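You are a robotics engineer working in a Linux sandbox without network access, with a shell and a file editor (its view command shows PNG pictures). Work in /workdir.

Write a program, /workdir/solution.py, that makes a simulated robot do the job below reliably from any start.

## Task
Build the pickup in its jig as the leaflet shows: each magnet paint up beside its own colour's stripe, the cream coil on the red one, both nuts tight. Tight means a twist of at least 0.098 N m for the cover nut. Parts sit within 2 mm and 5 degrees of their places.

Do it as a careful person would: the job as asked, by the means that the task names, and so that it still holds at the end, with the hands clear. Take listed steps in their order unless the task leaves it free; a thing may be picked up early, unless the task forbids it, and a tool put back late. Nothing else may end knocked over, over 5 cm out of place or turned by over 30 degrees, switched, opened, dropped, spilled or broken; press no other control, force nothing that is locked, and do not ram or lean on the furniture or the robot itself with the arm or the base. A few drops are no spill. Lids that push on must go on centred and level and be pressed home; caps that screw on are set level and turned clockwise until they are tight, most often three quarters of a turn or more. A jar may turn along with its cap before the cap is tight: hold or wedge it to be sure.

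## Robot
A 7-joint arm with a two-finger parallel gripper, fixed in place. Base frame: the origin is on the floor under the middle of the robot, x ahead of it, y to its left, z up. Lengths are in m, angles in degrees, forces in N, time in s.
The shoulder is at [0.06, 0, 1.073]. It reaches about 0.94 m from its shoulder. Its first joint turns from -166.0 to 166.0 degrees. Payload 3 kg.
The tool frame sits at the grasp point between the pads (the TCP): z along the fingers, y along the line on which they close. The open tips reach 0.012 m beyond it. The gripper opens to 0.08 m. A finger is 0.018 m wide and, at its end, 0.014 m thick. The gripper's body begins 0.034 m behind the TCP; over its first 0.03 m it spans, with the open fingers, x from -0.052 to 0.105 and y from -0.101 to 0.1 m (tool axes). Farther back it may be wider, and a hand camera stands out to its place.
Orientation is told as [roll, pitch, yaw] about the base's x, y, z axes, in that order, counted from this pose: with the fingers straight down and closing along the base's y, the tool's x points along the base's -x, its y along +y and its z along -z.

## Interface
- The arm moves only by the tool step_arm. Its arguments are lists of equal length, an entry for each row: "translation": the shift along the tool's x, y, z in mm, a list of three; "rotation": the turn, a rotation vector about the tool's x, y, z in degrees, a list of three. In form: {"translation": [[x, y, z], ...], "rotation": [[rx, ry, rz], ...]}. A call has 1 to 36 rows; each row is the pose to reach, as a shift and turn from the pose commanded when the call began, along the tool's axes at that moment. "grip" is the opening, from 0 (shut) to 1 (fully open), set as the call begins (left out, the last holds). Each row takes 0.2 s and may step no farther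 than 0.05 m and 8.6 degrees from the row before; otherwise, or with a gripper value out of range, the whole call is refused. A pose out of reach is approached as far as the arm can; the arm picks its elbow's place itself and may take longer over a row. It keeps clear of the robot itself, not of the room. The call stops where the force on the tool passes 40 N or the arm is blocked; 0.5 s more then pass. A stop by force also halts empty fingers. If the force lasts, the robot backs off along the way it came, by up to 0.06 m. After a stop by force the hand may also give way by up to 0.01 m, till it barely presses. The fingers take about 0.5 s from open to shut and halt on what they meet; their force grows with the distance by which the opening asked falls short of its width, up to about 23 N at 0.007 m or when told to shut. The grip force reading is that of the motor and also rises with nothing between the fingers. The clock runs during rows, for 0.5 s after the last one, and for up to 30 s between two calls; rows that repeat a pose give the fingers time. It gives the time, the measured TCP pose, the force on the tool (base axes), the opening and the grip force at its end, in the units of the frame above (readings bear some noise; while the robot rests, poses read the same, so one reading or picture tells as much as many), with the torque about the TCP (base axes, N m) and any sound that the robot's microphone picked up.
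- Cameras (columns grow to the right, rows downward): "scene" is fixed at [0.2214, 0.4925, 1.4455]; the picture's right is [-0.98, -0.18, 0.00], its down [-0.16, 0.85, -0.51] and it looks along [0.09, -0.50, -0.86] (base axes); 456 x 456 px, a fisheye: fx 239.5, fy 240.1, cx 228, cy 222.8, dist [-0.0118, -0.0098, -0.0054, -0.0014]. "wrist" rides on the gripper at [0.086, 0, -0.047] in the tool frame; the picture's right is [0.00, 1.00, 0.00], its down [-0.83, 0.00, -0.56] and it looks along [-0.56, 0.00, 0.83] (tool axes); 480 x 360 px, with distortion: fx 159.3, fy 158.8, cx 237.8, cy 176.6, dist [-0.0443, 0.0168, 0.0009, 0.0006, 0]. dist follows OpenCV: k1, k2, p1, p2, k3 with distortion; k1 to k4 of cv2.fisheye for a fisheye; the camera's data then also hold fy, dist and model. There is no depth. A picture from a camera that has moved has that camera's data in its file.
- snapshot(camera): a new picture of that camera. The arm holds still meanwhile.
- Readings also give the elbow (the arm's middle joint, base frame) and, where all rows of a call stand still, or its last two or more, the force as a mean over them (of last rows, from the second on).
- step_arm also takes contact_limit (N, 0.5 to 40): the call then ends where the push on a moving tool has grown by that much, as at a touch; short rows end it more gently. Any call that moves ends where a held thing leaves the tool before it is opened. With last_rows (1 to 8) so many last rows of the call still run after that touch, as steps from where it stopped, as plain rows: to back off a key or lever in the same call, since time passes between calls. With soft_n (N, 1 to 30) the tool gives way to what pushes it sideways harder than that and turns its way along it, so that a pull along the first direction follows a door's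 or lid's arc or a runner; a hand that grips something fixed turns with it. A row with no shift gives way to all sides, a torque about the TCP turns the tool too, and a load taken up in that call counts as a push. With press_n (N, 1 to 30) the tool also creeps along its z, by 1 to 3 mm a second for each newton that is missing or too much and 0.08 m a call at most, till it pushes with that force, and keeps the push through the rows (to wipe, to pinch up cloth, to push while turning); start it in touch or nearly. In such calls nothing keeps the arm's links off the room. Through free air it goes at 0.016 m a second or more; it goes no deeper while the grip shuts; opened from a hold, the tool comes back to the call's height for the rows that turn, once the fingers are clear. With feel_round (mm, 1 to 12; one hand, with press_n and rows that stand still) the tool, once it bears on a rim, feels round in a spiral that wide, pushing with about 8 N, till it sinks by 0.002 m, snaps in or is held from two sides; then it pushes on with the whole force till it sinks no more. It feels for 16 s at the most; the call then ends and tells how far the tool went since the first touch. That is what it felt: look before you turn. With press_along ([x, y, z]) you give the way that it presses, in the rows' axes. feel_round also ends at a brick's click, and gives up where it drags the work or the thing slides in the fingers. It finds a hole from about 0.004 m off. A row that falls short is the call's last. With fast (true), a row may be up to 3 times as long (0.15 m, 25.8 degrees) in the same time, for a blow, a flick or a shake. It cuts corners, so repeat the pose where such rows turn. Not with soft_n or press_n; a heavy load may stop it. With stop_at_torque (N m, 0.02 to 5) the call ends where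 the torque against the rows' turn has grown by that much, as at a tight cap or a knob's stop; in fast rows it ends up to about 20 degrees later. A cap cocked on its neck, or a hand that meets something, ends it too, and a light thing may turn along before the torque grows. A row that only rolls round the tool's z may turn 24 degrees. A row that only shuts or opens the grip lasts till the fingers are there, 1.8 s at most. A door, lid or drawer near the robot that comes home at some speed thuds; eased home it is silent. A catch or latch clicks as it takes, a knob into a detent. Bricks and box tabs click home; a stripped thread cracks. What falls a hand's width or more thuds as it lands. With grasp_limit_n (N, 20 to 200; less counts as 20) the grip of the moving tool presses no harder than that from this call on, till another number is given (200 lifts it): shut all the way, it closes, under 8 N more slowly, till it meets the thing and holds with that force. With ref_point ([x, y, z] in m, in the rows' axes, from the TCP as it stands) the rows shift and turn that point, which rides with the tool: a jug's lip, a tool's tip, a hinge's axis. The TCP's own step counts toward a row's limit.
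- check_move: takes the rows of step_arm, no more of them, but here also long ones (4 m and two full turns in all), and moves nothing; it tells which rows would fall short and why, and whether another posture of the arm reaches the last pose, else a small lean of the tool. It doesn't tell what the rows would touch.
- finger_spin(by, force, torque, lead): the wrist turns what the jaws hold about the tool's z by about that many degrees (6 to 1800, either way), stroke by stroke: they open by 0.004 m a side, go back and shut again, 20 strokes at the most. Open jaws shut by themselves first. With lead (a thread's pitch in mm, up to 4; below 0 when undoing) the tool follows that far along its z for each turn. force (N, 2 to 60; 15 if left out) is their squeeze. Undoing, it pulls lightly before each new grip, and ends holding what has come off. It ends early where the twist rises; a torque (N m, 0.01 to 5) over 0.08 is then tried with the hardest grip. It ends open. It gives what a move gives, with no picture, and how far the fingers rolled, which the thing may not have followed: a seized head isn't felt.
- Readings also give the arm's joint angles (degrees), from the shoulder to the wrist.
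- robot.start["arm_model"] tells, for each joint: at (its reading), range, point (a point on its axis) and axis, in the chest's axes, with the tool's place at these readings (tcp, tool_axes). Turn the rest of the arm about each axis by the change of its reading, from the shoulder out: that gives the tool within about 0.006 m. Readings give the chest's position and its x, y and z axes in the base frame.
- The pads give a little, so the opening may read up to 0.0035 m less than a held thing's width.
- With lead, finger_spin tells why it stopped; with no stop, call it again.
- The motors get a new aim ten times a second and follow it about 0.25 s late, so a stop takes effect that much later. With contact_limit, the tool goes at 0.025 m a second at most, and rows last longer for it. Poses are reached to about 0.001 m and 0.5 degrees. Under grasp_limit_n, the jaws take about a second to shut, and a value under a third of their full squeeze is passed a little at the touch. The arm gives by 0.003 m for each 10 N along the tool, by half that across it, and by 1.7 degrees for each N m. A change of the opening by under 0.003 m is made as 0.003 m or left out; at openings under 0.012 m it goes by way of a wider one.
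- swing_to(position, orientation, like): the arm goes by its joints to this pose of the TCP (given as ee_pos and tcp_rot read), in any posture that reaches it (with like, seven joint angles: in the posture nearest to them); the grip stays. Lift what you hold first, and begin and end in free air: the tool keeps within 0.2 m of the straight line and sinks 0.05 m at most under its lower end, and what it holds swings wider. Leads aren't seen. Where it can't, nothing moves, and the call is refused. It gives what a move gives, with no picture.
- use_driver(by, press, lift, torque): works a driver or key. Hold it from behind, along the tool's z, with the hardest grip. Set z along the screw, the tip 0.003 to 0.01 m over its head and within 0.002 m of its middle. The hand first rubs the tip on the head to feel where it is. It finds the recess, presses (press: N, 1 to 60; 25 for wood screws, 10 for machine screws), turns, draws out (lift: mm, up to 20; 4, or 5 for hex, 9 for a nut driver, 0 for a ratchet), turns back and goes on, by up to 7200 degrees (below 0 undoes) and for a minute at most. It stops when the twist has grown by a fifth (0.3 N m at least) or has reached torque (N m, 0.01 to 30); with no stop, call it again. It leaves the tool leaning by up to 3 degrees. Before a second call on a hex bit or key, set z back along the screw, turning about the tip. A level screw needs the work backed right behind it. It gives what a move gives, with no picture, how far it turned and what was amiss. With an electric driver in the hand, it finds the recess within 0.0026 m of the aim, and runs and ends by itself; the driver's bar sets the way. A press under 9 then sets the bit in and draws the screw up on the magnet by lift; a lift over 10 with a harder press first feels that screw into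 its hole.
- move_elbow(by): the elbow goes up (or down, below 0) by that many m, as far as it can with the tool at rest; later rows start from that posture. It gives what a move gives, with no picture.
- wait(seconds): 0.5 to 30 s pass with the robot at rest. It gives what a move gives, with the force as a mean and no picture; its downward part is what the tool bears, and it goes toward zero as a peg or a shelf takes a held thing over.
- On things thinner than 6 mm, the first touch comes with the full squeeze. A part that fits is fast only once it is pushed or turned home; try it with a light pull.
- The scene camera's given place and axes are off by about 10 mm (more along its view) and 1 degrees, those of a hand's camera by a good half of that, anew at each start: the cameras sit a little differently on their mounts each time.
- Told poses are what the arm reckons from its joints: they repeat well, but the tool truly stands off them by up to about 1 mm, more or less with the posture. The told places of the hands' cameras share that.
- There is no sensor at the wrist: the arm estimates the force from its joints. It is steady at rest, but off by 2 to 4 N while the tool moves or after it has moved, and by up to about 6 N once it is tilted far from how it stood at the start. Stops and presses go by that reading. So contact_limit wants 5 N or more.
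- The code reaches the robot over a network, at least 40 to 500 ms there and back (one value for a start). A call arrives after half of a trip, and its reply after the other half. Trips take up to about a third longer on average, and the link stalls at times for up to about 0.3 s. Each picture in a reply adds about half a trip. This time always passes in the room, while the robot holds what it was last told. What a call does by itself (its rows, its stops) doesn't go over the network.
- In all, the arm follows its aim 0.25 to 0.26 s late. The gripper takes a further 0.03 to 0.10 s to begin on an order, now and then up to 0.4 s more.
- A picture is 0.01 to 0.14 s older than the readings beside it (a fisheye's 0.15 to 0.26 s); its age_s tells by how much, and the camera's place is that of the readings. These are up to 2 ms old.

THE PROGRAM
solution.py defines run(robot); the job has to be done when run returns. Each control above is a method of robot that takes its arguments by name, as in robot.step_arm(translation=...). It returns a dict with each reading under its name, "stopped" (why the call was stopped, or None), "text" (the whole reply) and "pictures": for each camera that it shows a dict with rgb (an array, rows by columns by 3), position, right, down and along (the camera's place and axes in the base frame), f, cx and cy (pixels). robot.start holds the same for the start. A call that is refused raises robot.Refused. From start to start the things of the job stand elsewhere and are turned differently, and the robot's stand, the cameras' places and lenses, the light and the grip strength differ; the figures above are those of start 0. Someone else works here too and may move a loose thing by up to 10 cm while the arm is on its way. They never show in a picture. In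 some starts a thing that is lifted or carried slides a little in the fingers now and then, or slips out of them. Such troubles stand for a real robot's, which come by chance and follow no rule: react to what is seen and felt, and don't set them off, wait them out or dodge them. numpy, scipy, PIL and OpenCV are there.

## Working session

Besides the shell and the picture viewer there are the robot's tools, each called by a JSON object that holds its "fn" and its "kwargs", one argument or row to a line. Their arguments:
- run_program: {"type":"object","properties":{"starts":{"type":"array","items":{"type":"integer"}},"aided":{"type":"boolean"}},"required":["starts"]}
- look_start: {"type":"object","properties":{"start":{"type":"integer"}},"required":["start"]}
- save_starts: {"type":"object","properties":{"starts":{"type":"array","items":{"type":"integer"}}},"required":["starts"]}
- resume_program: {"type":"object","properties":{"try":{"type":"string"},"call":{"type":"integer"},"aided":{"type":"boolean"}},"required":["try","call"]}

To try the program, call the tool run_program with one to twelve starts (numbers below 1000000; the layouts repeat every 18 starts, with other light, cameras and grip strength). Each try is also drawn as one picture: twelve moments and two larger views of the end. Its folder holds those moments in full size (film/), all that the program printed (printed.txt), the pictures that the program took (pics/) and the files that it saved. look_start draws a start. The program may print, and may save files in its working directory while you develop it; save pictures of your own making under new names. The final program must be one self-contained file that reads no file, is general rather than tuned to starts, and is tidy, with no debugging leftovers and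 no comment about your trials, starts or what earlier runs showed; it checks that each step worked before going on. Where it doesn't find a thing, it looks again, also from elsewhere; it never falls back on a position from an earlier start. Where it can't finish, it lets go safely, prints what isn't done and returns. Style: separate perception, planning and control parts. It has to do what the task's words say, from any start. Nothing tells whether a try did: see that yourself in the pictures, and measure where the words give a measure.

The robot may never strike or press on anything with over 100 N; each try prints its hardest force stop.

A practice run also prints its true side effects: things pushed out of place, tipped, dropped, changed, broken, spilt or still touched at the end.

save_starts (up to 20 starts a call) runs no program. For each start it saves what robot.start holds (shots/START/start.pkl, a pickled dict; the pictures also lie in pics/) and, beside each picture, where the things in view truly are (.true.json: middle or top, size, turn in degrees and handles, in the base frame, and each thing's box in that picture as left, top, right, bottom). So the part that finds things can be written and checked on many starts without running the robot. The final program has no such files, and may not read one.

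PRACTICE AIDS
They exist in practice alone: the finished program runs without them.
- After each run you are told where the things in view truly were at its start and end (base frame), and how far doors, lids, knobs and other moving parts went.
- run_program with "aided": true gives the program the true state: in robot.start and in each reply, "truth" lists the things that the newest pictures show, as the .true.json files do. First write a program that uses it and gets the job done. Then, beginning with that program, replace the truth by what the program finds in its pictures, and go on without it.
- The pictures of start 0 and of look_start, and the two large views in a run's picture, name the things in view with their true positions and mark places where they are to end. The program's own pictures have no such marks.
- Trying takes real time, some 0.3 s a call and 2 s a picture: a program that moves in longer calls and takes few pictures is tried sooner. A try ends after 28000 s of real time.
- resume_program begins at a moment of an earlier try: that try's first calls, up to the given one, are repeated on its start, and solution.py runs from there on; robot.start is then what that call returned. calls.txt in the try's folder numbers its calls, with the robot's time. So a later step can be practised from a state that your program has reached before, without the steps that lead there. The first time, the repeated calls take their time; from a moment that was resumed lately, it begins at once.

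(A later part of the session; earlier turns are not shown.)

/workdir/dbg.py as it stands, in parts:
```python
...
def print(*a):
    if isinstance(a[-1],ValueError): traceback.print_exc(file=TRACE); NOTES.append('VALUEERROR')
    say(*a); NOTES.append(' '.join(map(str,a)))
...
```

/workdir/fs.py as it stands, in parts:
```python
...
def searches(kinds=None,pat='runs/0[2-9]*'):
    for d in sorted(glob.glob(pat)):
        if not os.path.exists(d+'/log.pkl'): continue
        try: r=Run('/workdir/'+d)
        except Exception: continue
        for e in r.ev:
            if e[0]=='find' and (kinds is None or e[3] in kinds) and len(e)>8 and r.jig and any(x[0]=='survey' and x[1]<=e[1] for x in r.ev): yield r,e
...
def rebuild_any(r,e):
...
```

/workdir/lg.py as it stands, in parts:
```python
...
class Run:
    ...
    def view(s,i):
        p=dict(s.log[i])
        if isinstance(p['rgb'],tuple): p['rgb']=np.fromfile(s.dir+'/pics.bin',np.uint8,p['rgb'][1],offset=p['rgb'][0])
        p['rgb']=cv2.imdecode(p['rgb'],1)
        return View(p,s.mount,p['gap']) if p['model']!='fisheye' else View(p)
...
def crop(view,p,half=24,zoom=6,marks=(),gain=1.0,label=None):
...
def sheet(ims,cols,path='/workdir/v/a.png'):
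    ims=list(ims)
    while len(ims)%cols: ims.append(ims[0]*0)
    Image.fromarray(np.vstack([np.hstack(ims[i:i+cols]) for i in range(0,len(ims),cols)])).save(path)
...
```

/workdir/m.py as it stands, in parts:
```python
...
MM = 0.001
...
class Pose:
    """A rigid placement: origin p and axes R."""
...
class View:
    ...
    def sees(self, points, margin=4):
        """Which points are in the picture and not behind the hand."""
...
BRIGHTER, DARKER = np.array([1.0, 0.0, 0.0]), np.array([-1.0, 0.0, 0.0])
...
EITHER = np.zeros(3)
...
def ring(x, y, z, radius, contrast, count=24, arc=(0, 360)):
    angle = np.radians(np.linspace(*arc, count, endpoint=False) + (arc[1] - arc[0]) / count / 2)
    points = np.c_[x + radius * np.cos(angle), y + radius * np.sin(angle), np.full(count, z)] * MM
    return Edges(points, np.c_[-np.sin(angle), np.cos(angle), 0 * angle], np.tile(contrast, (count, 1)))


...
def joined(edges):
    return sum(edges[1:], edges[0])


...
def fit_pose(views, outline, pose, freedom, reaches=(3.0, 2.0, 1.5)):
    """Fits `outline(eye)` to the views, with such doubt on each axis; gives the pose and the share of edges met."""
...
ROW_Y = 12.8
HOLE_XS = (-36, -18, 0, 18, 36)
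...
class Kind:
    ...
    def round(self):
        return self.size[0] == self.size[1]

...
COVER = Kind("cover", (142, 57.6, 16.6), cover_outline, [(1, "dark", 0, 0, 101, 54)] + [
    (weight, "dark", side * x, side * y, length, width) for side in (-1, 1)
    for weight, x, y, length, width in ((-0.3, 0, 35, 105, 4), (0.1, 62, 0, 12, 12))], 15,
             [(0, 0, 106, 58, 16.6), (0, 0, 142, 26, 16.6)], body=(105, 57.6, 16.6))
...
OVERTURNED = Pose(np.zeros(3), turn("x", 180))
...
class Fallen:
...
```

```bash
cd /workdir && cat src/p6_find.py src/p8_arm.py
```

```text
# ======================================================================================
# Perception: finding the parts on the bench
# ======================================================================================

def materials_of(tint):
    """How much each cell looks like each material, from its tint relative to the bare bench."""
    light, red, blue = np.moveaxis(tint, -1, 0)
    warm = red - blue
    grey = ramp(warm, 0.15, 0.3) * ramp(-warm, -1.0, -0.8)
    layers = {
        "pale": grey * ramp(light, -0.35, 0.05),
        "dark": grey * ramp(-light, 0.0, 0.3),
        "steel": grey * ramp(light, -0.55, -0.25),
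        "wood": ramp(warm, 0.7, 0.9) * ramp(-red, -1.1, -0.8),
        "brass": ramp(-blue, 0.5, 0.7) * ramp(-red, -0.9, -0.7),
        "red": ramp(red, 0.8, 1.2),
        "blue": ramp(-warm, 0.35, 0.65),
    }
    layers["wood or paint"] = np.minimum(ramp(warm, 0.6, 0.8) + layers["blue"], 1.0)
    return layers


class Mosaic:
    """Several views laid on one sheet; at the right height (mm over the bench) they agree on what lies there."""

    def __init__(self, views, sheet):
        self.views, self.sheet = views, sheet
        self.ranges = np.array([np.linalg.norm(sheet.points - view.camera.p, axis=-1) for view in views], np.float32)

    def tints(self, height):
        for view in self.views:
            colours, seen = self.sheet.lay(view, BENCH_Z + height * MM)
            yield tint_of(colours) - view.bench_tint, seen

    @lru_cache(12)
    def materials(self, height, voters=5):
        """What the nearest views agree on."""
        tints, seen = map(np.array, zip(*self.tints(height)))
        nearest = np.argsort(np.where(seen, self.ranges, np.inf), 0)
        turns = np.arange(voters)[:, None, None] % np.maximum(seen.sum(0), 1)
        votes = np.take_along_axis(tints, np.take_along_axis(nearest, turns, 0)[..., None], 0)
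        return materials_of(np.sort(votes, 0)[voters // 2] * seen.any(0)[..., None])

    @lru_cache(16)
    def clear(self, height):
        """The cells through which some view shows the bare bench."""
        bare = np.any([seen & (ranges < 0.45) & (np.abs(cv2.blur(tint[..., 1] - tint[..., 2], (3, 3))) < 0.15)
                       for (tint, seen), ranges in zip(self.tints(height), self.ranges)], 0)
        return self.sheet.opened(bare, 4 * MM)

    def rings(self, height, radius):
        """For each cell, how well the edges round it follow a circle, whatever their contrast."""
        cell = self.sheet.cell / MM
        grain, total = 0.0, 0.05
        for (tint, seen), ranges in zip(self.tints(height), self.ranges):
            smooth = cv2.GaussianBlur(tint * np.float32([1, 2.5, 2.5]), (0, 0), 0.7 / cell)
            down, across = np.gradient(smooth, cell, axis=(0, 1))
            slope, weight = across + 1j * down, seen * (0.15 / ranges) ** 3
            grain = grain + weight * (slope ** 2).sum(2) / ((np.abs(slope) ** 2).sum(2) + 0.025 ** 2)
            total = total + weight
        steps = np.arange(-int((radius + 2) / cell), int((radius + 2) / cell) + 1) * cell
        around = steps + 1j * steps[:, None]
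        band = np.exp(-0.5 * ((np.abs(around) - radius) / 0.6) ** 2)
        kernel = band / band.sum() * np.exp(2j * np.angle(around))
        return sum(cv2.filter2D(part(grain / total), -1, part(kernel)) for part in (np.real, np.imag))

    def find(self, kind, support, allowed=True, count=1):
        """The likeliest things of a kind that stand `support` mm over the bench, on the allowed cells."""
        height, level = support + kind.face, BENCH_Z + support * MM
        if kind is POLE:
            return [Thing(kind, Pose.level(self.sheet.points[spot]).at_height(level), 3 * score)
                    for score, spot in self.sheet.peaks(self.rings(height, 4.6) * allowed, count, 9 * MM)]
        shown = allowed & ~self.clear(height) if kind.small else allowed
        placements = self.sheet.search(
            {material: self.materials(height)[material] * shown for _, material, *_ in kind.pattern},
            lambda mean: sum(weight * mean(*term) for weight, *term in kind.pattern),
            [0] if kind.round else range(0, 180, 10 if kind.small else 6), count, apart=0.9 * kind.size[1] * MM)
        things = []
        for score, pose in placements:
            face = pose.at_height(BENCH_Z + height * MM).p
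            views = sorted((view for view in self.views if view.sees(face)),
                           key=lambda view: np.linalg.norm(view.camera.p - face))[:4]
            if score > 0.3 and views:
                pose, met = fit_pose(views, kind.outline, pose.at_height(level),
                                     (3, 3, 0, 0, 0, 0 if kind.round else 6), (3.5, 2.5, 1.5))
                things.append(Thing(kind, pose, score + met))
        return things


class Survey:
    """What a set of views shows of the bench: the loose parts, and the height of whatever else is there."""

    CREDIBLE, CERTAIN = 1.1, 1.7
    TALLEST = 0.27
    CARDS_FROM, CARD_SLOPE = 0.14, 1.4    # behind this line stand the leaflets, leaning back

    def __init__(self, views, jig, built, wanted, phantoms, earlier):
        self.sheet = Sheet(bench_frame(jig), 0.51, 0.30, 1.5 * MM)
        self.mosaic = Mosaic(views, self.sheet)
        self.front = int(np.median(np.argmax(self.mosaic.clear(0), 0)))
        self.built, self.phantoms, self.former = built, phantoms, earlier.loose if earlier else []
        self.things = [Thing(JIG, jig.at_height(BENCH_Z)), *built]
        for kind in (HOLDER, COVER, BASEPLATE, CREAM_COIL, BLACK_COIL, *MAGNETS):
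            if kind in wanted or kind is HOLDER:
                self.find_large(kind)
        self.find_rest()
        self.ground = self.measure_ground()
        self.find_small([NUT], wanted.count(NUT))
        self.find_small([POLE, LYING_POLE], wanted.count(POLE))
        if earlier:    # what has come since is a fallen part
            self.ground = np.minimum(self.ground, earlier.ground)

    @cached_property
    def clutter(self):
        """Points on the tops and sides of all that is no known part, and along the bench's front edge."""
        tops = np.dstack([self.sheet.points[..., :2], ndimage.maximum_filter(self.ground, 3)])[::3, ::3]
        points = [tops[tops[..., 2] > BENCH_Z], self.sheet.points[self.front, ::3]]
        for z in BENCH_Z + np.arange(0.012, self.TALLEST, 0.012):
            higher = tops[..., 2] > z
            points.append(tops[higher & ~ndimage.binary_erosion(higher, border_value=1)] * (1, 1, 0) + z * UP)
        return np.vstack(points)

    def depth(self, points):
        """How far behind the bench's front edge points are."""
        return self.sheet.frame.local(points)[..., 1] - self.sheet.y[self.front]

    @property
    def loose(self):
        return [thing for thing in self.things if thing.kind not in (JIG, HOLDER) and thing not in self.built]

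    def of_kind(self, *kinds):
        return [thing for thing in self.things if thing.kind in kinds]

    def keep(self, found, count):
        """Adds the most credible finds, of which no two share a spot; what was learnt of a spot before counts too."""
        kept = []
        for thing in found:
            thing.belief = max(other.belief for other in [thing, *filter(thing.matches, self.former)])
        for thing in sorted(found, key=lambda thing: -thing.belief):
            false = sum(map(thing.matches, self.phantoms))
            if (thing.belief > self.CREDIBLE + false * (self.CERTAIN - self.CREDIBLE)
                    and all(flat_distance(thing.pose.p, other.pose.p) > 9.4 * MM for other in kept)):
                kept.append(thing)
        self.things += kept[:count]

    def discard_under(self, points):
        """Forgets the small loose parts within the outline of a body: they were mistaken bits of it."""
        for thing in self.loose:
            if thing.kind.small and np.linalg.norm((points - thing.pose.p)[:, :2], axis=1).min() < 3 * MM:
                self.things.remove(thing)

    def find_large(self, kind):
        allowed = ~footprints(self.things, self.sheet) & (self.depth(self.sheet.points) > 0)
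        supports = (0, REST.size[2]) if kind in MAGNETS else (0,)
        self.keep([thing for support in supports for thing in self.mosaic.find(kind, support, allowed)], 1)

    def find_rest(self):
        """The rest lies squarely under the magnets while both are on it; they hide much of it then."""
        raised = [thing.pose for thing in self.loose if thing.kind in MAGNETS and thing.pose.p[2] > BENCH_Z]
        allowed = ~footprints([thing for thing in self.things if thing.kind not in MAGNETS], self.sheet)
        if len(raised) == 2:
            middle = Pose((raised[0].p + raised[1].p) / 2, raised[0].R).at_height(BENCH_Z)
            self.things.append(Thing(REST, middle))
        else:
            self.keep(self.mosaic.find(REST, 0, allowed), 1)

    def find_small(self, kinds, count):
        """Small parts may be on the bench, on the jig, or on or in the holder."""
        if not count:
            return
        open_ground = self.sheet.shrunk(self.ground == BENCH_Z, 6 * MM) & (self.mosaic.ranges.min(0) < 0.34)
        places = [(self.mosaic, 0, open_ground & ~footprints(self.things, self.sheet, 1.0))]
        for base in self.of_kind(JIG, HOLDER):
            length, width, height = base.kind.size
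            sheet = Sheet(base.pose, (length + 30) * MM / 2, (width + 30) * MM / 2, MM)
            mosaic = Mosaic(self.mosaic.views, sheet)
            allowed = base.footprint(sheet, 2.0) & ~footprints([t for t in self.things if t is not base], sheet)
            places += [(mosaic, support, allowed) for support in ((10, height) if base.kind is HOLDER else (height,))]
        self.keep([thing for kind in kinds for mosaic, support, allowed in places
                   if kind.round or support == 0
                   for thing in mosaic.find(kind, support, allowed, count + 2 if kind.round else 4)], count + 2)

    def measure_ground(self):
        """Heights of all that is bigger than a nut and no known part, carved out by the lines of sight."""
        bulk = ~self.mosaic.clear(0) & ~footprints(self.things, self.sheet, 6.0)
        bulk[:self.front + 6] = False
        bulk = standing = self.sheet.opened(bulk, 14 * MM)
        heights = np.zeros(bulk.shape)
        for height in (20, 40, 60, 90, 130):
            heights[standing] = height * MM
            standing = standing & ~self.mosaic.clear(height)
        heights[standing] = self.TALLEST
        behind, cells = self.sheet.y[:, None] > self.CARDS_FROM, np.cumsum(bulk, 0)
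        cells -= np.maximum.accumulate(cells * ~(bulk | behind), 0)
        cards = np.minimum(self.CARD_SLOPE * self.sheet.cell * cells, self.TALLEST) * bulk
        heights = np.where(behind, ndimage.maximum_filter1d(cards, 13), heights)
        heights[:self.front] = -BENCH_Z
        return BENCH_Z + heights


POLE_GLINT = 1.1 * MM    # a pole's near bevel shines and its far one is hidden, so its top seems this much nearer


def recognise(thing, views):
    """The pose in which close views show a thing near where it is thought to be, and how well they do (0 to 1)."""
    kind = thing.kind
    if kind is POLE:
        sheet = Sheet(thing.pose, 14 * MM, 14 * MM, 0.2 * MM)
        near = np.hypot(*np.meshgrid(sheet.x, sheet.y)) < 5 * MM
        pole, = Mosaic(views, sheet).find(kind, (thing.pose.p[2] - BENCH_Z) / MM, near)
        towards = heading(bearing(np.mean([view.camera.p for view in views], 0) - pole.pose.p))
        return Pose(pole.pose.p - POLE_GLINT * towards, thing.pose.R), pole.belief / 3
    return fit_pose(views, kind.outline, thing.pose, (10, 10, 0, 0, 0, 0 if kind.round else 10), (5, 3, 2, 1.5))


def rounder_ahead(coil, view):
    """From a view over a coil's middle: how much fuller the corners at its -x end are than those at its +x end."""
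    fuller = 0.0
    for x, y in product((-1, 1), repeat=2):
        outward = heading(bearing((x, y)))
        points = [[(47.65 * x, 11.2 * y, 14.2) - depth * outward + aside * np.cross(UP, outward)
                   for aside in (-1.5, 0, 1.5)] for depth in (0.4, 3.1, 5.8)]
        outside, corner, inside = view.sample(view.project(coil.pose.at(np.array(points) * MM))).mean(1)
        fuller -= x * np.clip((corner - outside) @ (inside - outside) / (((inside - outside) ** 2).sum() + 1), 0, 1)
    return fuller


def seated_pose(thing, views):
    """The pose in which the views show a large part in its seat; None if they don't."""
    outline = studs_outline if thing.kind is BASEPLATE else thing.kind.outline
    pose, met = fit_pose(views, outline, thing.pose, (3, 3, 0, 0, 0, 3), (5, 3, 2, 1.5))
    near = flat_distance(pose.p, thing.pose.p) < 2 * MM and pose.angle_to(thing.pose) < 3
    return pose if near and met > (0.2 if thing.kind is COVER else 0.45) else None
# ======================================================================================
# Control: the arm
# ======================================================================================

class Setback(Exception):
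    """A step didn't go as planned; the message tells what was seen or felt."""


class Missing(Setback):
    """A part isn't where it was last seen."""


class Astray(Setback):
    """A part isn't in the fingers or in its seat, but somewhere near the pose `place`."""

    def __init__(self, message, kind, place):
        super().__init__(message)
        self.kind, self.place = kind, place


class Arm:
    """Moves the tool through poses given in the frame that the hand camera's readings define."""

    def __init__(self, robot):
        self.robot = robot
        self.reply = robot.start
        self.mount = Mount()
        self.load = None    # the part in the fingers, in the tool's frame
        self.load_gap = 0.0
        self.snags = []     # poses that the tool didn't get to, or at which it didn't get its part
        self.offset = np.zeros(3)    # from the tool's reading to its place as the hand camera's data have it
        self.pose = self.reading()   # where the tool is told to be

    def reading(self):
        return Pose(self.reply["ee_pos"] + self.offset, turn("xyz", self.reply["tcp_rot"]) @ FINGERS_DOWN)

    @property
    def gap(self):
        """The fingers' opening in mm."""
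        return self.reply["finger_gap"] / MM

    def snapshot(self, camera="wrist"):
        picture = self.robot.snapshot(camera=camera)["pictures"][camera]
        return View(picture, self.mount, self.gap * MM) if camera == "wrist" else View(picture)

    def look(self):
        """A picture from rest in free air; it also tells how far the tool stands off its aim."""
        view = self.snapshot()
        self.offset = view.tool.p - self.reply["ee_pos"]
        self.pose = self.pose.towards(view.tool, 0.5 if self.is_at(self.pose, 1.2, 0.8) else 0.8)
        return view

    def remount(self, mount):
        self.mount = mount
        self.look()
        self.pose = self.reading()

    def look_from(self, pose):
        self.move(reachable(pose, 12 * MM))
        return self.look()

    def follow(self, poses, **options):
        """Runs rows through the poses; False if the arm stopped on the way or fell short."""
        poses = [self.pose, *map(reachable, poses)]
        poses = [pose for start, end in zip(poses, poses[1:]) for pose in line(start, end, 0.045)]
        for first in range(0, len(poses), 36):
            aims = poses[first:first + 36]
            rows = [self.pose.inverse() @ aim for aim in aims]
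            self.reply = self.robot.step_arm(
                translation=[(row.p / MM).tolist() for row in rows],
                rotation=[Rotation.from_matrix(row.R).as_rotvec(degrees=True).tolist() for row in rows], **options)
            short = "out of reach" in self.reply["text"] and not self.is_at(aims[-1], 8, 3)
            arrived = not self.reply["stopped"] and not short
            self.pose = aims[-1] if arrived and self.is_at(aims[-1], 4, 1.5) else self.reading()
            self.check_load()
            if not arrived:
                return False
        return True

    def is_at(self, aim, millimetres, degrees):
        return np.linalg.norm(self.reading().p - aim.p) < millimetres * MM and self.reading().angle_to(aim) < degrees

    def check_load(self):
        if self.load and (self.gap < self.load_gap - 4 or "left the tool" in (self.reply["stopped"] or "")):
            load, self.load = self.load, None
            raise Astray(f"the {load.kind.name} has slipped from the fingers", load.kind, self.pose @ load.pose)

    def go(self, poses, **options):
        if not self.follow(poses + poses[-1:], **options):
            self.snags.append(poses[-1])
            raise Setback(self.reply["stopped"] or "the arm fell short of its aim")

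    def move(self, target, step=0.03, **options):
        self.go(line(self.pose, target, step), **options)

    def set_gap(self, gap):
        self.load = None
        self.follow([self.pose] * 3, grip=min(1.0, gap * MM / FULL_GAP))

    def grip(self, tool, opening, widths, name):
        """Goes down round a part and shuts the fingers on it; gives the tool's pose as it then is."""
        self.follow([tool.at_height(self.pose.p[2])] * 3, grip=opening * MM / FULL_GAP)
        if self.lower(tool).tool.p[2] > tool.p[2] + 2 * MM:
            self.snags += [tool, tool @ Pose.level([0, 0, 0], 180)]
            raise Setback(f"the fingers met something over the {name}")
        self.set_gap(0)
        if not widths[0] < self.gap < widths[1]:
            self.snags.append(tool)
            raise Setback(f"the fingers shut to {self.gap:.0f} mm on the {name}")
        self.load_gap = self.gap
        return self.snapshot().tool

    def lower(self, target, limit=8):
        """Goes slowly down to the target or to a touch, and gives the view from where it ends."""
        above = target.at_height(self.pose.p[2])
        if not self.follow(line(self.pose, above) + line(above, target, 3 * MM) + [target], contact_limit=limit):
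            self.pose = target.at_height(self.pose.p[2])
        return self.snapshot()

    def feel_in(self):
        """Feels round with what the fingers hold till it sinks into or onto its place; gives the view from there."""
        self.follow([self.pose] * 3, press_n=6, feel_round=3)
        self.pose = self.reading()
        return self.snapshot()

    def spin_down(self, turns):
        """Runs the nut between the fingers down its stud, by at least so many turns or till it keeps resisting."""
        wrist, rolled, resisted = self.reply["joint angles"][6], 0, 0
        while rolled < 360 * turns and resisted < 2:
            self.reply = self.robot.finger_spin(by=720, force=15, torque=1.5 * NUT_TORQUE, lead=NUT_PITCH)
            self.pose = self.reading()
            if "nothing" in self.reply["text"]:
                raise Astray("the nut has left the fingers", NUT, Pose(self.pose.p))
            rolled += self.reply["fingers rolled"]
            resisted = resisted + 1 if self.reply["fingers rolled"] < 700 else 0
        self.roll(wrist - self.reply["joint angles"][6])

    def roll(self, angle, **options):
        """Turns the tool about its own axis, clockwise as seen from behind."""
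        angles = np.linspace(0, angle, int(abs(angle) / 8) + 2)[1:]
        return self.follow([self.pose @ Pose.level([0, 0, 0], by) for by in angles], **options)

    def wring(self, start, opening, **options):
        """One tightening stroke with the hardest grip; gives how far the hand has turned."""
        self.move(start)
        self.set_gap(0)
        if abs(self.gap - HANDLING[NUT].width) > 1.5:
            raise Astray("there is no nut on the stud", NUT, Pose(start.p))
        self.roll(90, **options)
        turned = start.angle_to(self.pose)
        self.set_gap(opening)
        return turned

    def screw(self, seated, opening):
        """Screws a nut on till the pads slide round it; True if it then bears more than the torque asked, twice."""
        start, self.load = self.pose.at_height(seated.p[2]), None
        for turns in (NUT_TURNS, 1, 1, 1):
            self.spin_down(turns)
            for _ in range(2):
                self.wring(start, opening)
            if all(self.wring(start, opening, stop_at_torque=1.12 * NUT_TORQUE) < 40 for _ in range(2)):
                return True
            self.move(start)
        return False

    def swing(self, pose, joints):
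        """Goes by the joints to a pose, in the posture nearest to `joints`; False where there is no such way."""
        angles = Rotation.from_matrix(pose.R @ FINGERS_DOWN).as_euler("xyz", degrees=True)
        try:
            self.reply = self.robot.swing_to(position=pose.p.tolist(), orientation=angles.tolist(),
                                             like=[float(angle) for angle in joints])
        except self.robot.Refused:
            return False
        self.pose = self.reading()
        return not self.reply["stopped"]

    def pose_at(self, joints):
        model = self.robot.start["arm_model"]
        pose = Pose(np.array(model["tcp"], float), np.array(model["tool_axes"], float).T)
        for at, point, axis, angle in reversed(list(zip(model["at"], model["point"], model["axis"], joints))):
            spin = Rotation.from_rotvec(np.array(axis) / np.linalg.norm(axis) * (angle - at), degrees=True).as_matrix()
            pose = Pose(np.array(point) - spin @ point, spin) @ pose
        return pose.lifted(SHOULDER[2])

    def reach_out(self, target):
        """Takes the working posture, elbow up, at a pose high over the bench; if need be by way of standing tall."""
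        way = bearing(target.p - SHOULDER)
        posture = np.array([way, 0, 0, 125, 0, 60, 0])
        if self.swing(target, posture):
            return
        folded = np.array(self.reply["joint angles"], float)
        postures = [folded, np.r_[folded[:3], 50, folded[4:]], np.array([way, -10, 0, 50, 0, 90, 0]), posture]
        for (before, after), share in product(zip(postures, postures[1:]), (1 / 3, 2 / 3, 1)):
            joints = before + (after - before) * share
            self.swing(self.pose_at(joints), joints)
        if not self.swing(target, posture):
            raise Setback("the arm finds no way over the bench")
```

```bash
cd /workdir && cat src/p3_edges.py fs.py lg.py drop.py dbg.py bld.sh mk.sh
```

```text
# ======================================================================================
# Perception: fitting outlines to pictures
# ======================================================================================

@dataclass
class Edges:
    """Points on a thing's edges, with the way each runs and how the tint on its left differs from its right."""
    points: np.ndarray
    along: np.ndarray
    contrast: np.ndarray

    def __add__(self, other):
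        return Edges(*(np.vstack(pair) for pair in zip(vars(self).values(), vars(other).values())))

    def only(self, keep):
        return Edges(*(column[keep] for column in vars(self).values()))

    def turned_from(self, eye):
        """Which points of a counter-clockwise rim lie on the side that faces away from `eye`."""
        return (np.cross(self.along, UP) * (self.points - eye)).sum(1) > 0

    def far_side(self, eye):
        return self.only(self.turned_from(eye))

    def near_side(self, eye):
        return self.only(~self.turned_from(eye))


BRIGHTER, DARKER = np.array([1.0, 0.0, 0.0]), np.array([-1.0, 0.0, 0.0])
REDDER, BLUER = np.array([0.0, 1.0, 0.0]), np.array([0.0, -0.7, 0.7])
WARMER, YELLOWER = -BLUER, np.array([0.0, 0.0, -1.0])
EITHER = np.zeros(3)


def stroke(corners, contrast, spacing=2.5, inset=1.2):
    """Edges along a chain of corners given in mm."""
    points, along = [], []
    for a, b in zip(np.array(corners[:-1], float), np.array(corners[1:], float)):
        length = np.linalg.norm(b - a)
        for s in np.linspace(inset, length - inset, max(2, round(length / spacing))):
            points.append((a + (b - a) * s / length) * MM)
            along.append((b - a) / length)
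    return Edges(np.array(points), np.array(along), np.tile(contrast, (len(points), 1)))


def oblong(x, y, z, length, width, contrast):
    corners = [(x + i * length / 2, y + j * width / 2, z) for i, j in ((-1, -1), (1, -1), (1, 1), (-1, 1), (-1, -1))]
    return joined([stroke(corners[k:k + 2], contrast, spacing=min(3.0, (length, width)[k % 2] / 8)) for k in range(4)])


def ring(x, y, z, radius, contrast, count=24, arc=(0, 360)):
    angle = np.radians(np.linspace(*arc, count, endpoint=False) + (arc[1] - arc[0]) / count / 2)
    points = np.c_[x + radius * np.cos(angle), y + radius * np.sin(angle), np.full(count, z)] * MM
    return Edges(points, np.c_[-np.sin(angle), np.cos(angle), 0 * angle], np.tile(contrast, (count, 1)))


def flanks(x, y, low, high, radius, eye, contrast):
    """The two sides of an upright cylinder, as seen from `eye`."""
    towards = eye / MM - (x, y, 0)
    spread = np.degrees(np.arccos(radius / max(np.hypot(*towards[:2]), radius)))
    right, left = (np.array([x, y, 0]) + radius * heading(bearing(towards) + way * spread) for way in (1, -1))
    return (stroke([right + low * UP, right + high * UP], contrast, spacing=1.5)
            + stroke([left + high * UP, left + low * UP], contrast, spacing=1.5))


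def joined(edges):
    return sum(edges[1:], edges[0])


@dataclass
class Trace:
    """Where a picture shows a thing's edges: for each model point the pixel, the normal and a weight."""
    view: View
    points: np.ndarray
    pixels: np.ndarray
    normals: np.ndarray
    weights: np.ndarray

    def misfit(self, pose):
        return ((self.view.project(pose.at(self.points)) - self.pixels) * self.normals).sum(1)


def trace_edges(view, edges, pose, reach):
    """Looks across each projected edge, `reach` pixels either way, for the step of the right kind."""
    edges = edges.only(view.sees(pose.at(edges.points)))
    if not len(edges.points):
        return Trace(view, edges.points, np.zeros((0, 2)), np.zeros((0, 2)), np.zeros(0))
    pixels = view.project(pose.at(edges.points))
    tangent = view.project(pose.at(edges.points + 1e-4 * edges.along)) - pixels
    tangent /= np.linalg.norm(tangent, axis=1, keepdims=True) + 1e-12
    normals = np.c_[tangent[:, 1], -tangent[:, 0]]
    steps = np.arange(-round(4 * reach) - 8, round(4 * reach) + 9) / 4
    across = pixels[:, None] + steps[:, None] * normals[:, None]
    profile = sum(view.sample(across + k * tangent[:, None]) for k in (-1, 0, 1)) / 3
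    profile = ndimage.gaussian_filter1d(profile, 2.4, axis=1)
    slope = np.linalg.norm(np.gradient(profile, 0.25, axis=1), axis=2)
    change = (np.gradient(tint_of(profile), axis=1) * edges.contrast[:, None]).sum(2)
    crest = (slope >= np.roll(slope, 1, 1)) & (slope > np.roll(slope, -1, 1)) & (change >= 0) & (np.abs(steps) <= reach)
    merit = np.where(crest, slope * np.exp(-0.5 * (steps / reach) ** 2), 0.0)
    row, best = np.arange(len(pixels)), np.clip(merit.argmax(1), 1, len(steps) - 2)
    before, peak, after = (slope[row, best + k] for k in (-1, 0, 1))
    offset = steps[best] + np.clip((before - after) / np.minimum(before - 2 * peak + after, -1e-6), -2, 2) / 8
    return Trace(view, edges.points, pixels + offset[:, None] * normals, normals,
                 np.where(merit.max(1) > 0, peak / (peak + 4.0), 0.0))


def nudged(pose, change):
    """The pose shifted (mm) and turned (degrees) along its own axes."""
    return pose @ Pose(np.array(change[:3]) * MM, Rotation.from_rotvec(change[3:], degrees=True).as_matrix())


def fit_pose(views, outline, pose, freedom, reaches=(3.0, 2.0, 1.5)):
    """Fits `outline(eye)` to the views, with such doubt on each axis; gives the pose and the share of edges met."""
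    free = np.flatnonzero(freedom)
    doubt = np.array(freedom, float)[free]

    def posed(values):
        change = np.zeros(6)
        change[free] = values
        return nudged(pose, change)

    def traces(values, reach):
        now = posed(values)
        return [trace_edges(view, outline(now.local(view.camera.p)), now, reach) for view in views]

    values = np.zeros(len(free))
    for reach in reaches:
        found = traces(values, reach)

        def residuals(values):
            misfits = np.concatenate([trace.misfit(posed(values)) * trace.weights for trace in found])
            tempered = np.sign(misfits) * reach / 4 * np.sqrt(np.log1p((4 * misfits / reach) ** 2))
            return np.r_[tempered, 0.5 * values / doubt]

        values = least_squares(residuals, values, max_nfev=25).x
    return posed(values), share_met(views, outline, posed(values))


def share_met(views, outline, pose):
    """The share of the outline's points at which the views show an edge."""
    traces = [trace_edges(view, outline(pose.local(view.camera.p)), pose, 2.5) for view in views]
    met = np.concatenate([(np.abs(trace.misfit(pose)) < 0.8) & (trace.weights > 0.25) for trace in traces])
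    return float(met.sum() / max(len(met), 12))


from lg import *
import os
def searches(kinds=None,pat='runs/0[2-9]*'):
    for d in sorted(glob.glob(pat)):
        if not os.path.exists(d+'/log.pkl'): continue
        try: r=Run('/workdir/'+d)
        except Exception: continue
        for e in r.ev:
            if e[0]=='find' and (kinds is None or e[3] in kinds) and len(e)>8 and r.jig and any(x[0]=='survey' and x[1]<=e[1] for x in r.ev): yield r,e
def rebuild(r,e):
    S=survey_of(r,e[1]); S.things=[Thing(KINDS[n],Pose(p,R),b) for n,p,R,b,_ in e[5]]; S.built=[t for t,x in zip(S.things,e[5]) if x[4]]
    i=e[1]-1; work=[]; views=[]
    if 'search' not in r.log[i]['tag']: return None
    while r.log[i]['tag'].endswith('search/look_over_work'): work.insert(0,i); i-=1
    while r.log[i]['tag'].endswith('search/look_round'): views.insert(0,i); i-=1
    rec=m.Record([r.view(i) for i in range(e[7]-4,e[7])],[])
    X=Search(KINDS[e[3]],S,Sheet(Pose.level(e[4]),0.2,0.2,MM),[r.view(i) for i in views],[r.view(i) for i in work],rec)
    tr=[t for p in r.log[e[1]-10:e[1]+2] for t in p['truth'] or [] if t['name']==NAME[KINDS[e[3]]]]
    return X,tr,views+work
_so=survey_of
def survey_of(r,i):
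    S=_so(r,i); S.ground=S.ground.astype(float).round(6)
    if int(r.dir.split('/')[-1][:3])<32: S.ground=np.where(S.sheet.y[:,None]>0.14,m.ndimage.maximum_filter1d(S.ground,13),S.ground)
    return S
def rated(X,kind,f):
    (b,),(s,)=X.shown(kind.skin(),f.middle.p[None],f.middle.R[None]); return 'borne %d spoken %d rate %d'%(b,s,X.rate(f.middle.p[None],f.middle.R[None])[0])
def rebuild_any(r,e):
    o=rebuild(r,e)
    if o: return o
    S=survey_of(r,e[1]); S.things=[Thing(KINDS[n],Pose(p,R),b) for n,p,R,b,_ in e[5]]; S.built=[t for t,x in zip(S.things,e[5]) if x[4]]
    i=e[1]-1
    if not r.log[i]['tag'].endswith('look_over_bench/look_over_work'): return None
    rec=m.Record([r.view(i) for i in range(e[7]-4,e[7])],[])
    X=Search(KINDS[e[3]],S,S.sheet,[r.view(k) for k in range(i-20,i-3)],[r.view(k) for k in range(i-3,i+1)],rec)
    tr=[t for p in r.log[i-20:i+1] for t in p['truth'] or [] if t['name']==NAME[KINDS[e[3]]]]
    return X,tr,list(range(i-20,i+1))
import pickle,glob,sys,time
import numpy as np, cv2
from PIL import Image
import m
from m import *
np.set_printoptions(suppress=True,precision=3,linewidth=200)
KINDS={k.name:k for k in vars(m).values() if isinstance(k,Kind)}
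NAME={BASEPLATE:'baseplate',RED_MAGNET:'red magnet',BLUE_MAGNET:'blue magnet',CREAM_COIL:'cream coil',BLACK_COIL:'black coil',COVER:'pickup cover',REST:'magnet rest',HOLDER:'pole holder',NUT:'cover nut',POLE:'pole piece',LYING_POLE:'pole piece'}
class Run:
    def __init__(s,n,start=None):
        s.dir=sorted(glob.glob(f'/workdir/runs/{n:03d}_start{"*" if start is None else start}'))[0] if isinstance(n,int) else n
        s.log,s.ev=pickle.load(open(s.dir+'/log.pkl','rb'))
        j=[e for e in s.ev if e[0]=='jig']
        s.mount,s.jig=(j[-1][1],Pose.level(j[-1][2],j[-1][3])) if j else (np.zeros(7),None)
        s.raw=M=np.r_[s.mount,0,0,0]; s.mount=Mount(CAMERA_AT+M[7:10],Pose(M[:3],Rotation.from_rotvec(M[3:6]).as_matrix()),M[6])
    def view(s,i):
        p=dict(s.log[i])
        if isinstance(p['rgb'],tuple): p['rgb']=np.fromfile(s.dir+'/pics.bin',np.uint8,p['rgb'][1],offset=p['rgb'][0])
        p['rgb']=cv2.imdecode(p['rgb'],1)
        return View(p,s.mount,p['gap']) if p['model']!='fisheye' else View(p)
    def load(s,i):
        l=s.log[i]['load']; return l and Thing(KINDS[l[0]],Pose(l[1],l[2]))
    def seen(s):
        for e in s.ev:
            if e[0]=='seen': yield dict(i=e[1]-1,n=e[2],kind=KINDS[e[3]],before=Pose(e[4],e[5]),pose=Pose(e[6],e[7]),shown=e[8],tag=e[9],truth=e[10])
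def crop(view,p,half=24,zoom=6,marks=(),gain=1.0,label=None):
    c=np.round(view.project(np.array(p))).astype(int)
    M=np.array([[zoom,0,zoom*(half-c[0])+zoom/2-.5],[0,zoom,zoom*(half-c[1])+zoom/2-.5]],float)
    im=cv2.warpAffine(np.clip(view.rgb*gain,0,255).astype(np.uint8),M,(2*half*zoom,)*2,flags=cv2.INTER_CUBIC)
    for pts,col in marks:
        for q in view.project(np.array(pts)).reshape(-1,2): cv2.circle(im,tuple(np.round(M[:,:2]@q+M[:,2]).astype(int)),1,col,-1)
    im=np.ascontiguousarray(im[::-1,::-1])
    if label is not None: cv2.putText(im,str(label),(3,14),0,0.45,(255,255,0),1)
    return im
def sheet(ims,cols,path='/workdir/v/a.png'):
    ims=list(ims)
    while len(ims)%cols: ims.append(ims[0]*0)
    Image.fromarray(np.vstack([np.hstack(ims[i:i+cols]) for i in range(0,len(ims),cols)])).save(path)
def survey_of(r,i,built=()):
    e=[e for e in r.ev if e[0]=='survey' and e[1]<=i+1][-1]
    S=Survey.__new__(Survey); S.sheet=Sheet(bench_frame(r.jig),0.51,0.30,1.5*MM); S.ground,S.front=e[2],e[3]
    S.things=[Thing(KINDS[n],Pose(p,R),b) for n,p,R,b in e[4]]
    S.built=[t for t in S.things if t.kind is not JIG and t.belief==1 and flat_distance(t.pose.p,r.jig.p)<0.07]
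    return S
DROP.update({POLE:0.5,NUT:1,RED_MAGNET:0.5,BLUE_MAGNET:0.5,BLACK_COIL:0.5,CREAM_COIL:0.5,BASEPLATE:0.5,COVER:1})

# ---------------- development only
import pickle, time, traceback, functools
LOG=[]; EVENTS=[]; STACK=[]
NAME={BASEPLATE:'baseplate',RED_MAGNET:'red magnet',BLUE_MAGNET:'blue magnet',CREAM_COIL:'cream coil',BLACK_COIL:'black coil',COVER:'pickup cover',REST:'magnet rest',HOLDER:'pole holder',NUT:'cover nut',POLE:'pole piece',LYING_POLE:'pole piece'}
class Tap:
    def __init__(s,robot): s.r=robot; s.start=robot.start; s.Refused=robot.Refused; s.last=robot.start; s.n=0
    def __getattr__(s,name):
        f=getattr(s.r,name)
        def g(**kw):
            r=f(**kw)
            if name!='check_move': s.n+=1
            if name=='snapshot':
                p=dict(r['pictures'][kw['camera']]); j=JOB[0]
                ok,png=cv2.imencode('.png',p['rgb']); p['rgb']=(PICS.tell(),len(png)); PICS.write(png.tobytes())
                p.update(tag='/'.join(STACK),truth=r.get('truth'),gap=s.last['finger_gap'],call=s.n,time=s.last['time_s'],aim=(j.arm.pose.p,j.arm.pose.R),load=j.arm.load and (j.arm.load.kind.name,j.arm.load.pose.p,j.arm.load.pose.R),step=len(j.built),joints=s.last['joint angles']); LOG.append(p)
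                if j.arm.load and p['truth']: inhand(j,View(r['pictures']['wrist'],j.arm.mount),p['truth'])
            elif 'ee_pos' in r:
                if 'left the tool' in (r['stopped'] or ''): NOTES.append('SLIP %s step %d'%(JOB[0].arm.load and JOB[0].arm.load.kind.name,len(JOB[0].built))); say('SLIP at',(JOB[0].jig.local(r['ee_pos'])*1000).round(),'from',(JOB[0].jig.local(s.last['ee_pos'])*1000).round(),'dt %.1f'%(r['time_s']-s.last['time_s']),'rows',len(kw['translation']))
                s.last=r
                extra=[l[:200] for l in r['text'].split('\n') if not l.startswith(('time_s','ee_pos','tcp_rot','ft_force','wrist_t','finger_gap','grip_f','joint a','elbow','chest','truth','stopped in row','joints allow','mean','ft_')) and l.strip()]
                extra=[l for l in extra if not l.startswith('stops so far')]
                if r['stopped'] or extra: say('  !',name,(r['stopped'] or '')[:70],'F',r['ft_force'],'gap',r['finger_gap'],extra)
            return r
        return g
JOB=[None]
import builtins
TRACE=open('trace.txt','w'); PICS=open('pics.bin','wb')
def say(*a): builtins.print(f'[{TAP[0].n}|{len(LOG)-1}]'+' '*len(STACK),*a,file=TRACE,flush=True)
NOTES=[]
def print(*a):
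    if isinstance(a[-1],ValueError): traceback.print_exc(file=TRACE); NOTES.append('VALUEERROR')
    say(*a); NOTES.append(' '.join(map(str,a)))
TAP=[None]
def middle(pose,kind): return pose.at([0,0,kind.size[2]*MM/2])
def nearest(kind,p,truth):
    c=[t for t in truth or [] if t['name']==NAME[kind]]
    return min(c,key=lambda t:np.linalg.norm(np.array(t['centre'])-p)) if c else None
def inhand(j,view,truth):
    w=view.tool@j.arm.load.pose; t=nearest(j.arm.load.kind,middle(w,j.arm.load.kind),truth)
    if t: say('  held',j.arm.load.kind.name,(view.tool.R.T@(t['centre']-middle(w,j.arm.load.kind))*1000).round(1),'tilt',t['tilt'],'vs',round(w.tilt),'' if j.arm.load.kind.small else 'yaw %.0f'%wrap(t['yaw']-w.yaw))
def traced(cls,name):
    f=getattr(cls,name)
    @functools.wraps(f)
    def g(*a,**k):
        d=[x.kind.name+(str((JOB[0].jig.local(x.pose.p)*1000).round())+'b%.2f'%x.belief if isinstance(x,Thing) else str(x.at)) for x in a if isinstance(x,(Thing,Seat))]
        if name not in('lower','inspect','take','let_go','look','look_over_work','touch','wring','look_round','search','feels_seated','pick'): say(name,*d)
        STACK.append(name)
        try: r=f(*a,**k)
        finally: STACK.pop()
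        if name in('lower',): say(name,'off',((r.tool.p-a[1].p)*1000).round(2))
        if name in('touch','wring'): say(name,round(r*(1000 if name=='touch' else 1),1))
        if name=='take': say('  gap',round(a[0].arm.gap,1),'N',a[0].arm.reply['grip_force'],'grasp',(a[2].p*1000).round(1),'tilt',round(a[2].tilt))
        if name=='look_over_bench':
            j=a[0]; say([(t.kind.name[:5],*map(int,(j.jig.local(t.pose.p)*1000).round()),round(t.belief,2)) for t in j.survey.loose])
            EVENTS.append(('survey',len(LOG),j.survey.ground.astype(np.float32),j.survey.front,[(t.kind.name,t.pose.p,t.pose.R,t.belief) for t in j.survey.things]))
        if name=='measure_jig': j=a[0]; M=j.arm.mount; M=np.r_[M.error.p,Rotation.from_matrix(M.error.R).as_rotvec(),M.lift,M.told_at-CAMERA_AT]; say('jig',j.jig.p,j.jig.yaw,M); EVENTS.append(('jig',M,j.jig.p,j.jig.yaw))
        return r
    setattr(cls,name,g)
for n in 'measure_jig look_over_bench inspect visit take pick set_down move_aside make_room slide fetch insert recover let_go look_over_work look_round touch search retrieve drag topple tip lift_off turn_over straighten_arm feels_seated tick_off'.split(): traced(Job,n)
for n in 'feel_in lower screw wring'.split(): traced(Arm,n)
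_recognise=recognise
def recognise(thing,views):
    pose,shown=_recognise(thing,views)
    t=nearest(thing.kind,middle(pose,thing.kind),LOG[-1]['truth'])
    say('  seen',thing.kind.name,len(views),'shown %.2f'%shown,'moved',((pose.p-thing.pose.p)[:2]*1000).round(1),'%.1f'%wrap(pose.yaw-thing.pose.yaw),*(('| true',((t['centre']-middle(pose,thing.kind))*1000).round(1),'' if thing.kind.round else round(wrap(t['yaw']-pose.yaw),1),'tilt',t['tilt']) if t else ()))
    EVENTS.append(('seen',len(LOG),len(views),thing.kind.name,thing.pose.p,thing.pose.R,pose.p,pose.R,shown,'/'.join(STACK),t))
    return pose,shown
_ra=rounder_ahead
def rounder_ahead(c,v):
    f=_ra(c,v); t=nearest(c.kind,c.pose.p,LOG[-1]['truth']); say('  way round %.2f'%f,t and round(wrap(t['yaw']-c.pose.yaw))); return f
_seated=seated_pose
def seated_pose(thing,views):
    r=_seated(thing,views)
    if 'tick_off' not in STACK or not r: say('  seated',thing.kind.name,r and ((JOB[0].jig.local(r.p)*1000).round(1),round(wrap(r.yaw-JOB[0].jig.yaw),1)))
    return r
_find=Search.find
def find(s,seats=(),top=UP):
    f=_find(s,seats,top); j=JOB[0]; kind=s.kind
    EVENTS.append(('find',len(LOG),len(s.witnesses),kind.name,s.sheet.frame.p,[(t.kind.name,t.pose.p,t.pose.R,t.belief,t in j.built) for t in j.survey.things],[(p.p,p.R) for p in seats],RECORD[0],f and (f.middle.p,f.middle.R,f.upside_down)))
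    tr=[t for p in LOG[-10:] for t in p['truth'] or []]
    if f:
        t=nearest(kind,f.middle.p,tr)
        say('  FOUND',kind.name,(j.jig.local(f.middle.p)*1000).round(),f.lie,'z',f.middle.R[:,2].round(2),'bench',f.on_bench,'down',f.upside_down,*(('| true',((t['centre']-f.middle.p)*1000).round(1),'tilt',t['tilt'],'yaw',round(wrap(t['yaw']-f.yaw,180))) if t else ()))
    else: say('  NOT FOUND',kind.name,sorted({(*map(int,(j.jig.local(t['centre'])*1000).round()),t['tilt']) for t in tr if t['name']==NAME[kind]}))
    return f
Search.find=find
RECORD=[None]
_Record=Record
def Record(views,strays): RECORD[0]=len(LOG); return _Record(views,strays)
import os,re
START=int((re.findall(r'start(\d+)',os.getcwd()) or [0])[-1])
RNG=np.random.default_rng(START); DROPPED={}
DROP={}
_insert=Job.insert
def insert(j,seat):
    p=DROP.get(seat.kind,0) if 100<=START<1000 else 0
    if DROPPED.get(seat,0)<np.ceil(p) and RNG.random()<p-DROPPED.get(seat,0):
        DROPPED[seat]=DROPPED.get(seat,0)+1; arm=j.arm; load=arm.load
        tool=j.planner.tool_at(j.place_of(seat),seat.kind,load.pose.inverse())
        u=RNG.random()
        at=tool.p+RNG.normal(size=3)*(0.012,0.012,0) if u<0.35 else j.jig.at(RNG.uniform(-1,1,3)*(0.1,0.065,0)) if u<0.85 else (arm.pose.p+tool.p)/2
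        t=Pose(np.r_[at[:2],BENCH_Z+0.03],turn('z',RNG.normal()*15)@tool.R@turn('yx',RNG.normal(size=2)*(10,6)))
        t=j.planner.above(t,Hand(arm.gap+10,arm.gap,load=load),0).lifted(RNG.uniform(0.006,0.025))
        j.travel(t); NOTES.append('DROP '+seat.kind.name); say('DROP',seat.kind.name,(j.jig.local((t@load.pose).p)*1000).round())
        arm.set_gap(arm.gap+10)
        raise Astray('dropped',load.kind,arm.pose@load.pose)
    return _insert(j,seat)
Job.insert=insert
_follow=Arm.follow
def follow(a,poses,**o):
    start=a.pose; r=_follow(a,poses,**o)
    if not r and not a.reply['stopped']: say('  short',((a.pose.p-poses[-1].p)*1000).round(),round(a.pose.angle_to(poses[-1])),'turn',round(wrist_turn(start)),round(wrist_turn(poses[-1])),'rows',len(poses),a.reply['joint angles'],list(o))
    return r
Arm.follow=follow
def run(robot):
    np.set_printoptions(suppress=True, precision=4, linewidth=200)
    TAP[0]=Tap(robot); JOB[0]=Job(TAP[0])
    try: JOB[0].run()
    except Exception: traceback.print_exc(file=TRACE); NOTES.append('CRASH')
    finally:
        PICS.close(); pickle.dump((LOG,EVENTS),open('log.pkl','wb'))
        from collections import Counter
        builtins.print([f'{v}x {k[:70]}' for k,v in Counter(NOTES).items()])
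        builtins.print('END todo',len(JOB[0].todo),'calls',TAP[0].n,'pics',len(LOG),'t',TAP[0].last['time_s'],'MB',__import__('resource').getrusage(0).ru_maxrss//1000,'cpu',round(time.process_time()))
#!/bin/sh
cd /workdir; sh mk.sh; cat m.py dbg.py "$@" > solution.py
#!/bin/sh
cd /workdir; cat src/p[0-9]_*.py > m.py
```

```bash
cd /workdir && sh mk.sh && cat > t89.py <<'E'
from fs import *
def holes(eye):
    return joined([ring(x, y, 8.3, 5.57, DARKER, 16) for x in HOLE_XS for y in (-ROW_Y, ROW_Y)])
def holes2(eye):
    return joined([ring(x, y, 8.3, 5.57, EITHER, 16) for x in HOLE_XS for y in (-ROW_Y, ROW_Y)])
ims=[]
for r,e in searches(['cover'],'runs/0[3-9]*'):
    o=rebuild_any(r,e)
    if not o or not e[8]: continue
    X,tr,idx=o
    mid=Pose(e[8][0],e[8][1])
    views=sorted((w.view for w in X.witnesses if w.view.sees(mid.p)),key=lambda v:np.linalg.norm(v.camera.p-mid.p))[:4]
    up=max(mid,mid@OVERTURNED,key=lambda w:w.R[2,2])
    res=[]
    for out in (holes,):
        for z in (0,-14.8):
            res.append(round(fit_pose(views,out,up@Pose(np.array([0,0,z*MM])),(3,3,1,2,2,3),(5,3,2,1.5))[1],2))
    foot=up@Pose(np.array([0,0,-8.3*MM]))
    res.append(round(fit_pose(views,cover_outline,foot,(3,3,1,2,2,3),(5,3,2,1.5))[1],2))
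    print(r.dir[-12:],e[1],Fallen(COVER,mid).lie,Fallen(COVER,mid).on_bench,'true tilt',tr and tr[-1]['tilt'],res)
    ims.append(crop(views[0],mid.p,80,2,label=r.dir[-8:]+' '+str(e[1])))
sheet(ims[:16],4)
E
python3 t89.py
```

```text
051_start126 930 askew False true tilt 5 [0.99, 0.25, 0.87]
051_start126 942 upright True true tilt 0 [1.0, 0.35, 0.88]
052_start127 953 askew False true tilt 27 [0.97, 0.2, 0.91]
052_start127 965 askew False true tilt 12 [1.0, 0.23, 0.9]
052_start127 980 upright True true tilt 0 [0.99, 0.23, 0.95]
052_start127 1020 upright False true tilt 0 [0.44, 0.22, 0.53]
052_start128 856 askew False true tilt 29 [0.26, 0.15, 0.41]
052_start128 868 askew False true tilt 29 [0.77, 0.19, 0.79]
052_start128 880 askew False true tilt 21 [0.79, 0.15, 0.79]
052_start128 895 upright True true tilt 0 [1.0, 0.47, 0.91]
052_start130 995 upright True true tilt 180 [0.32, 0.41, 0.42]
052_start130 1309 upright True true tilt 180 [0.31, 0.33, 0.42]
052_start130 1319 upright True true tilt 180 [0.34, 0.47, 0.44]
052_start130 1373 upright True true tilt 180 [0.35, 0.28, 0.45]
052_start130 1383 upright True true tilt 180 [0.31, 0.43, 0.44]
052_start130 1406 upright True true tilt 180 [0.37, 0.23, 0.46]
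052_start130 1416 upright True true tilt 180 [0.33, 0.44, 0.44]
```

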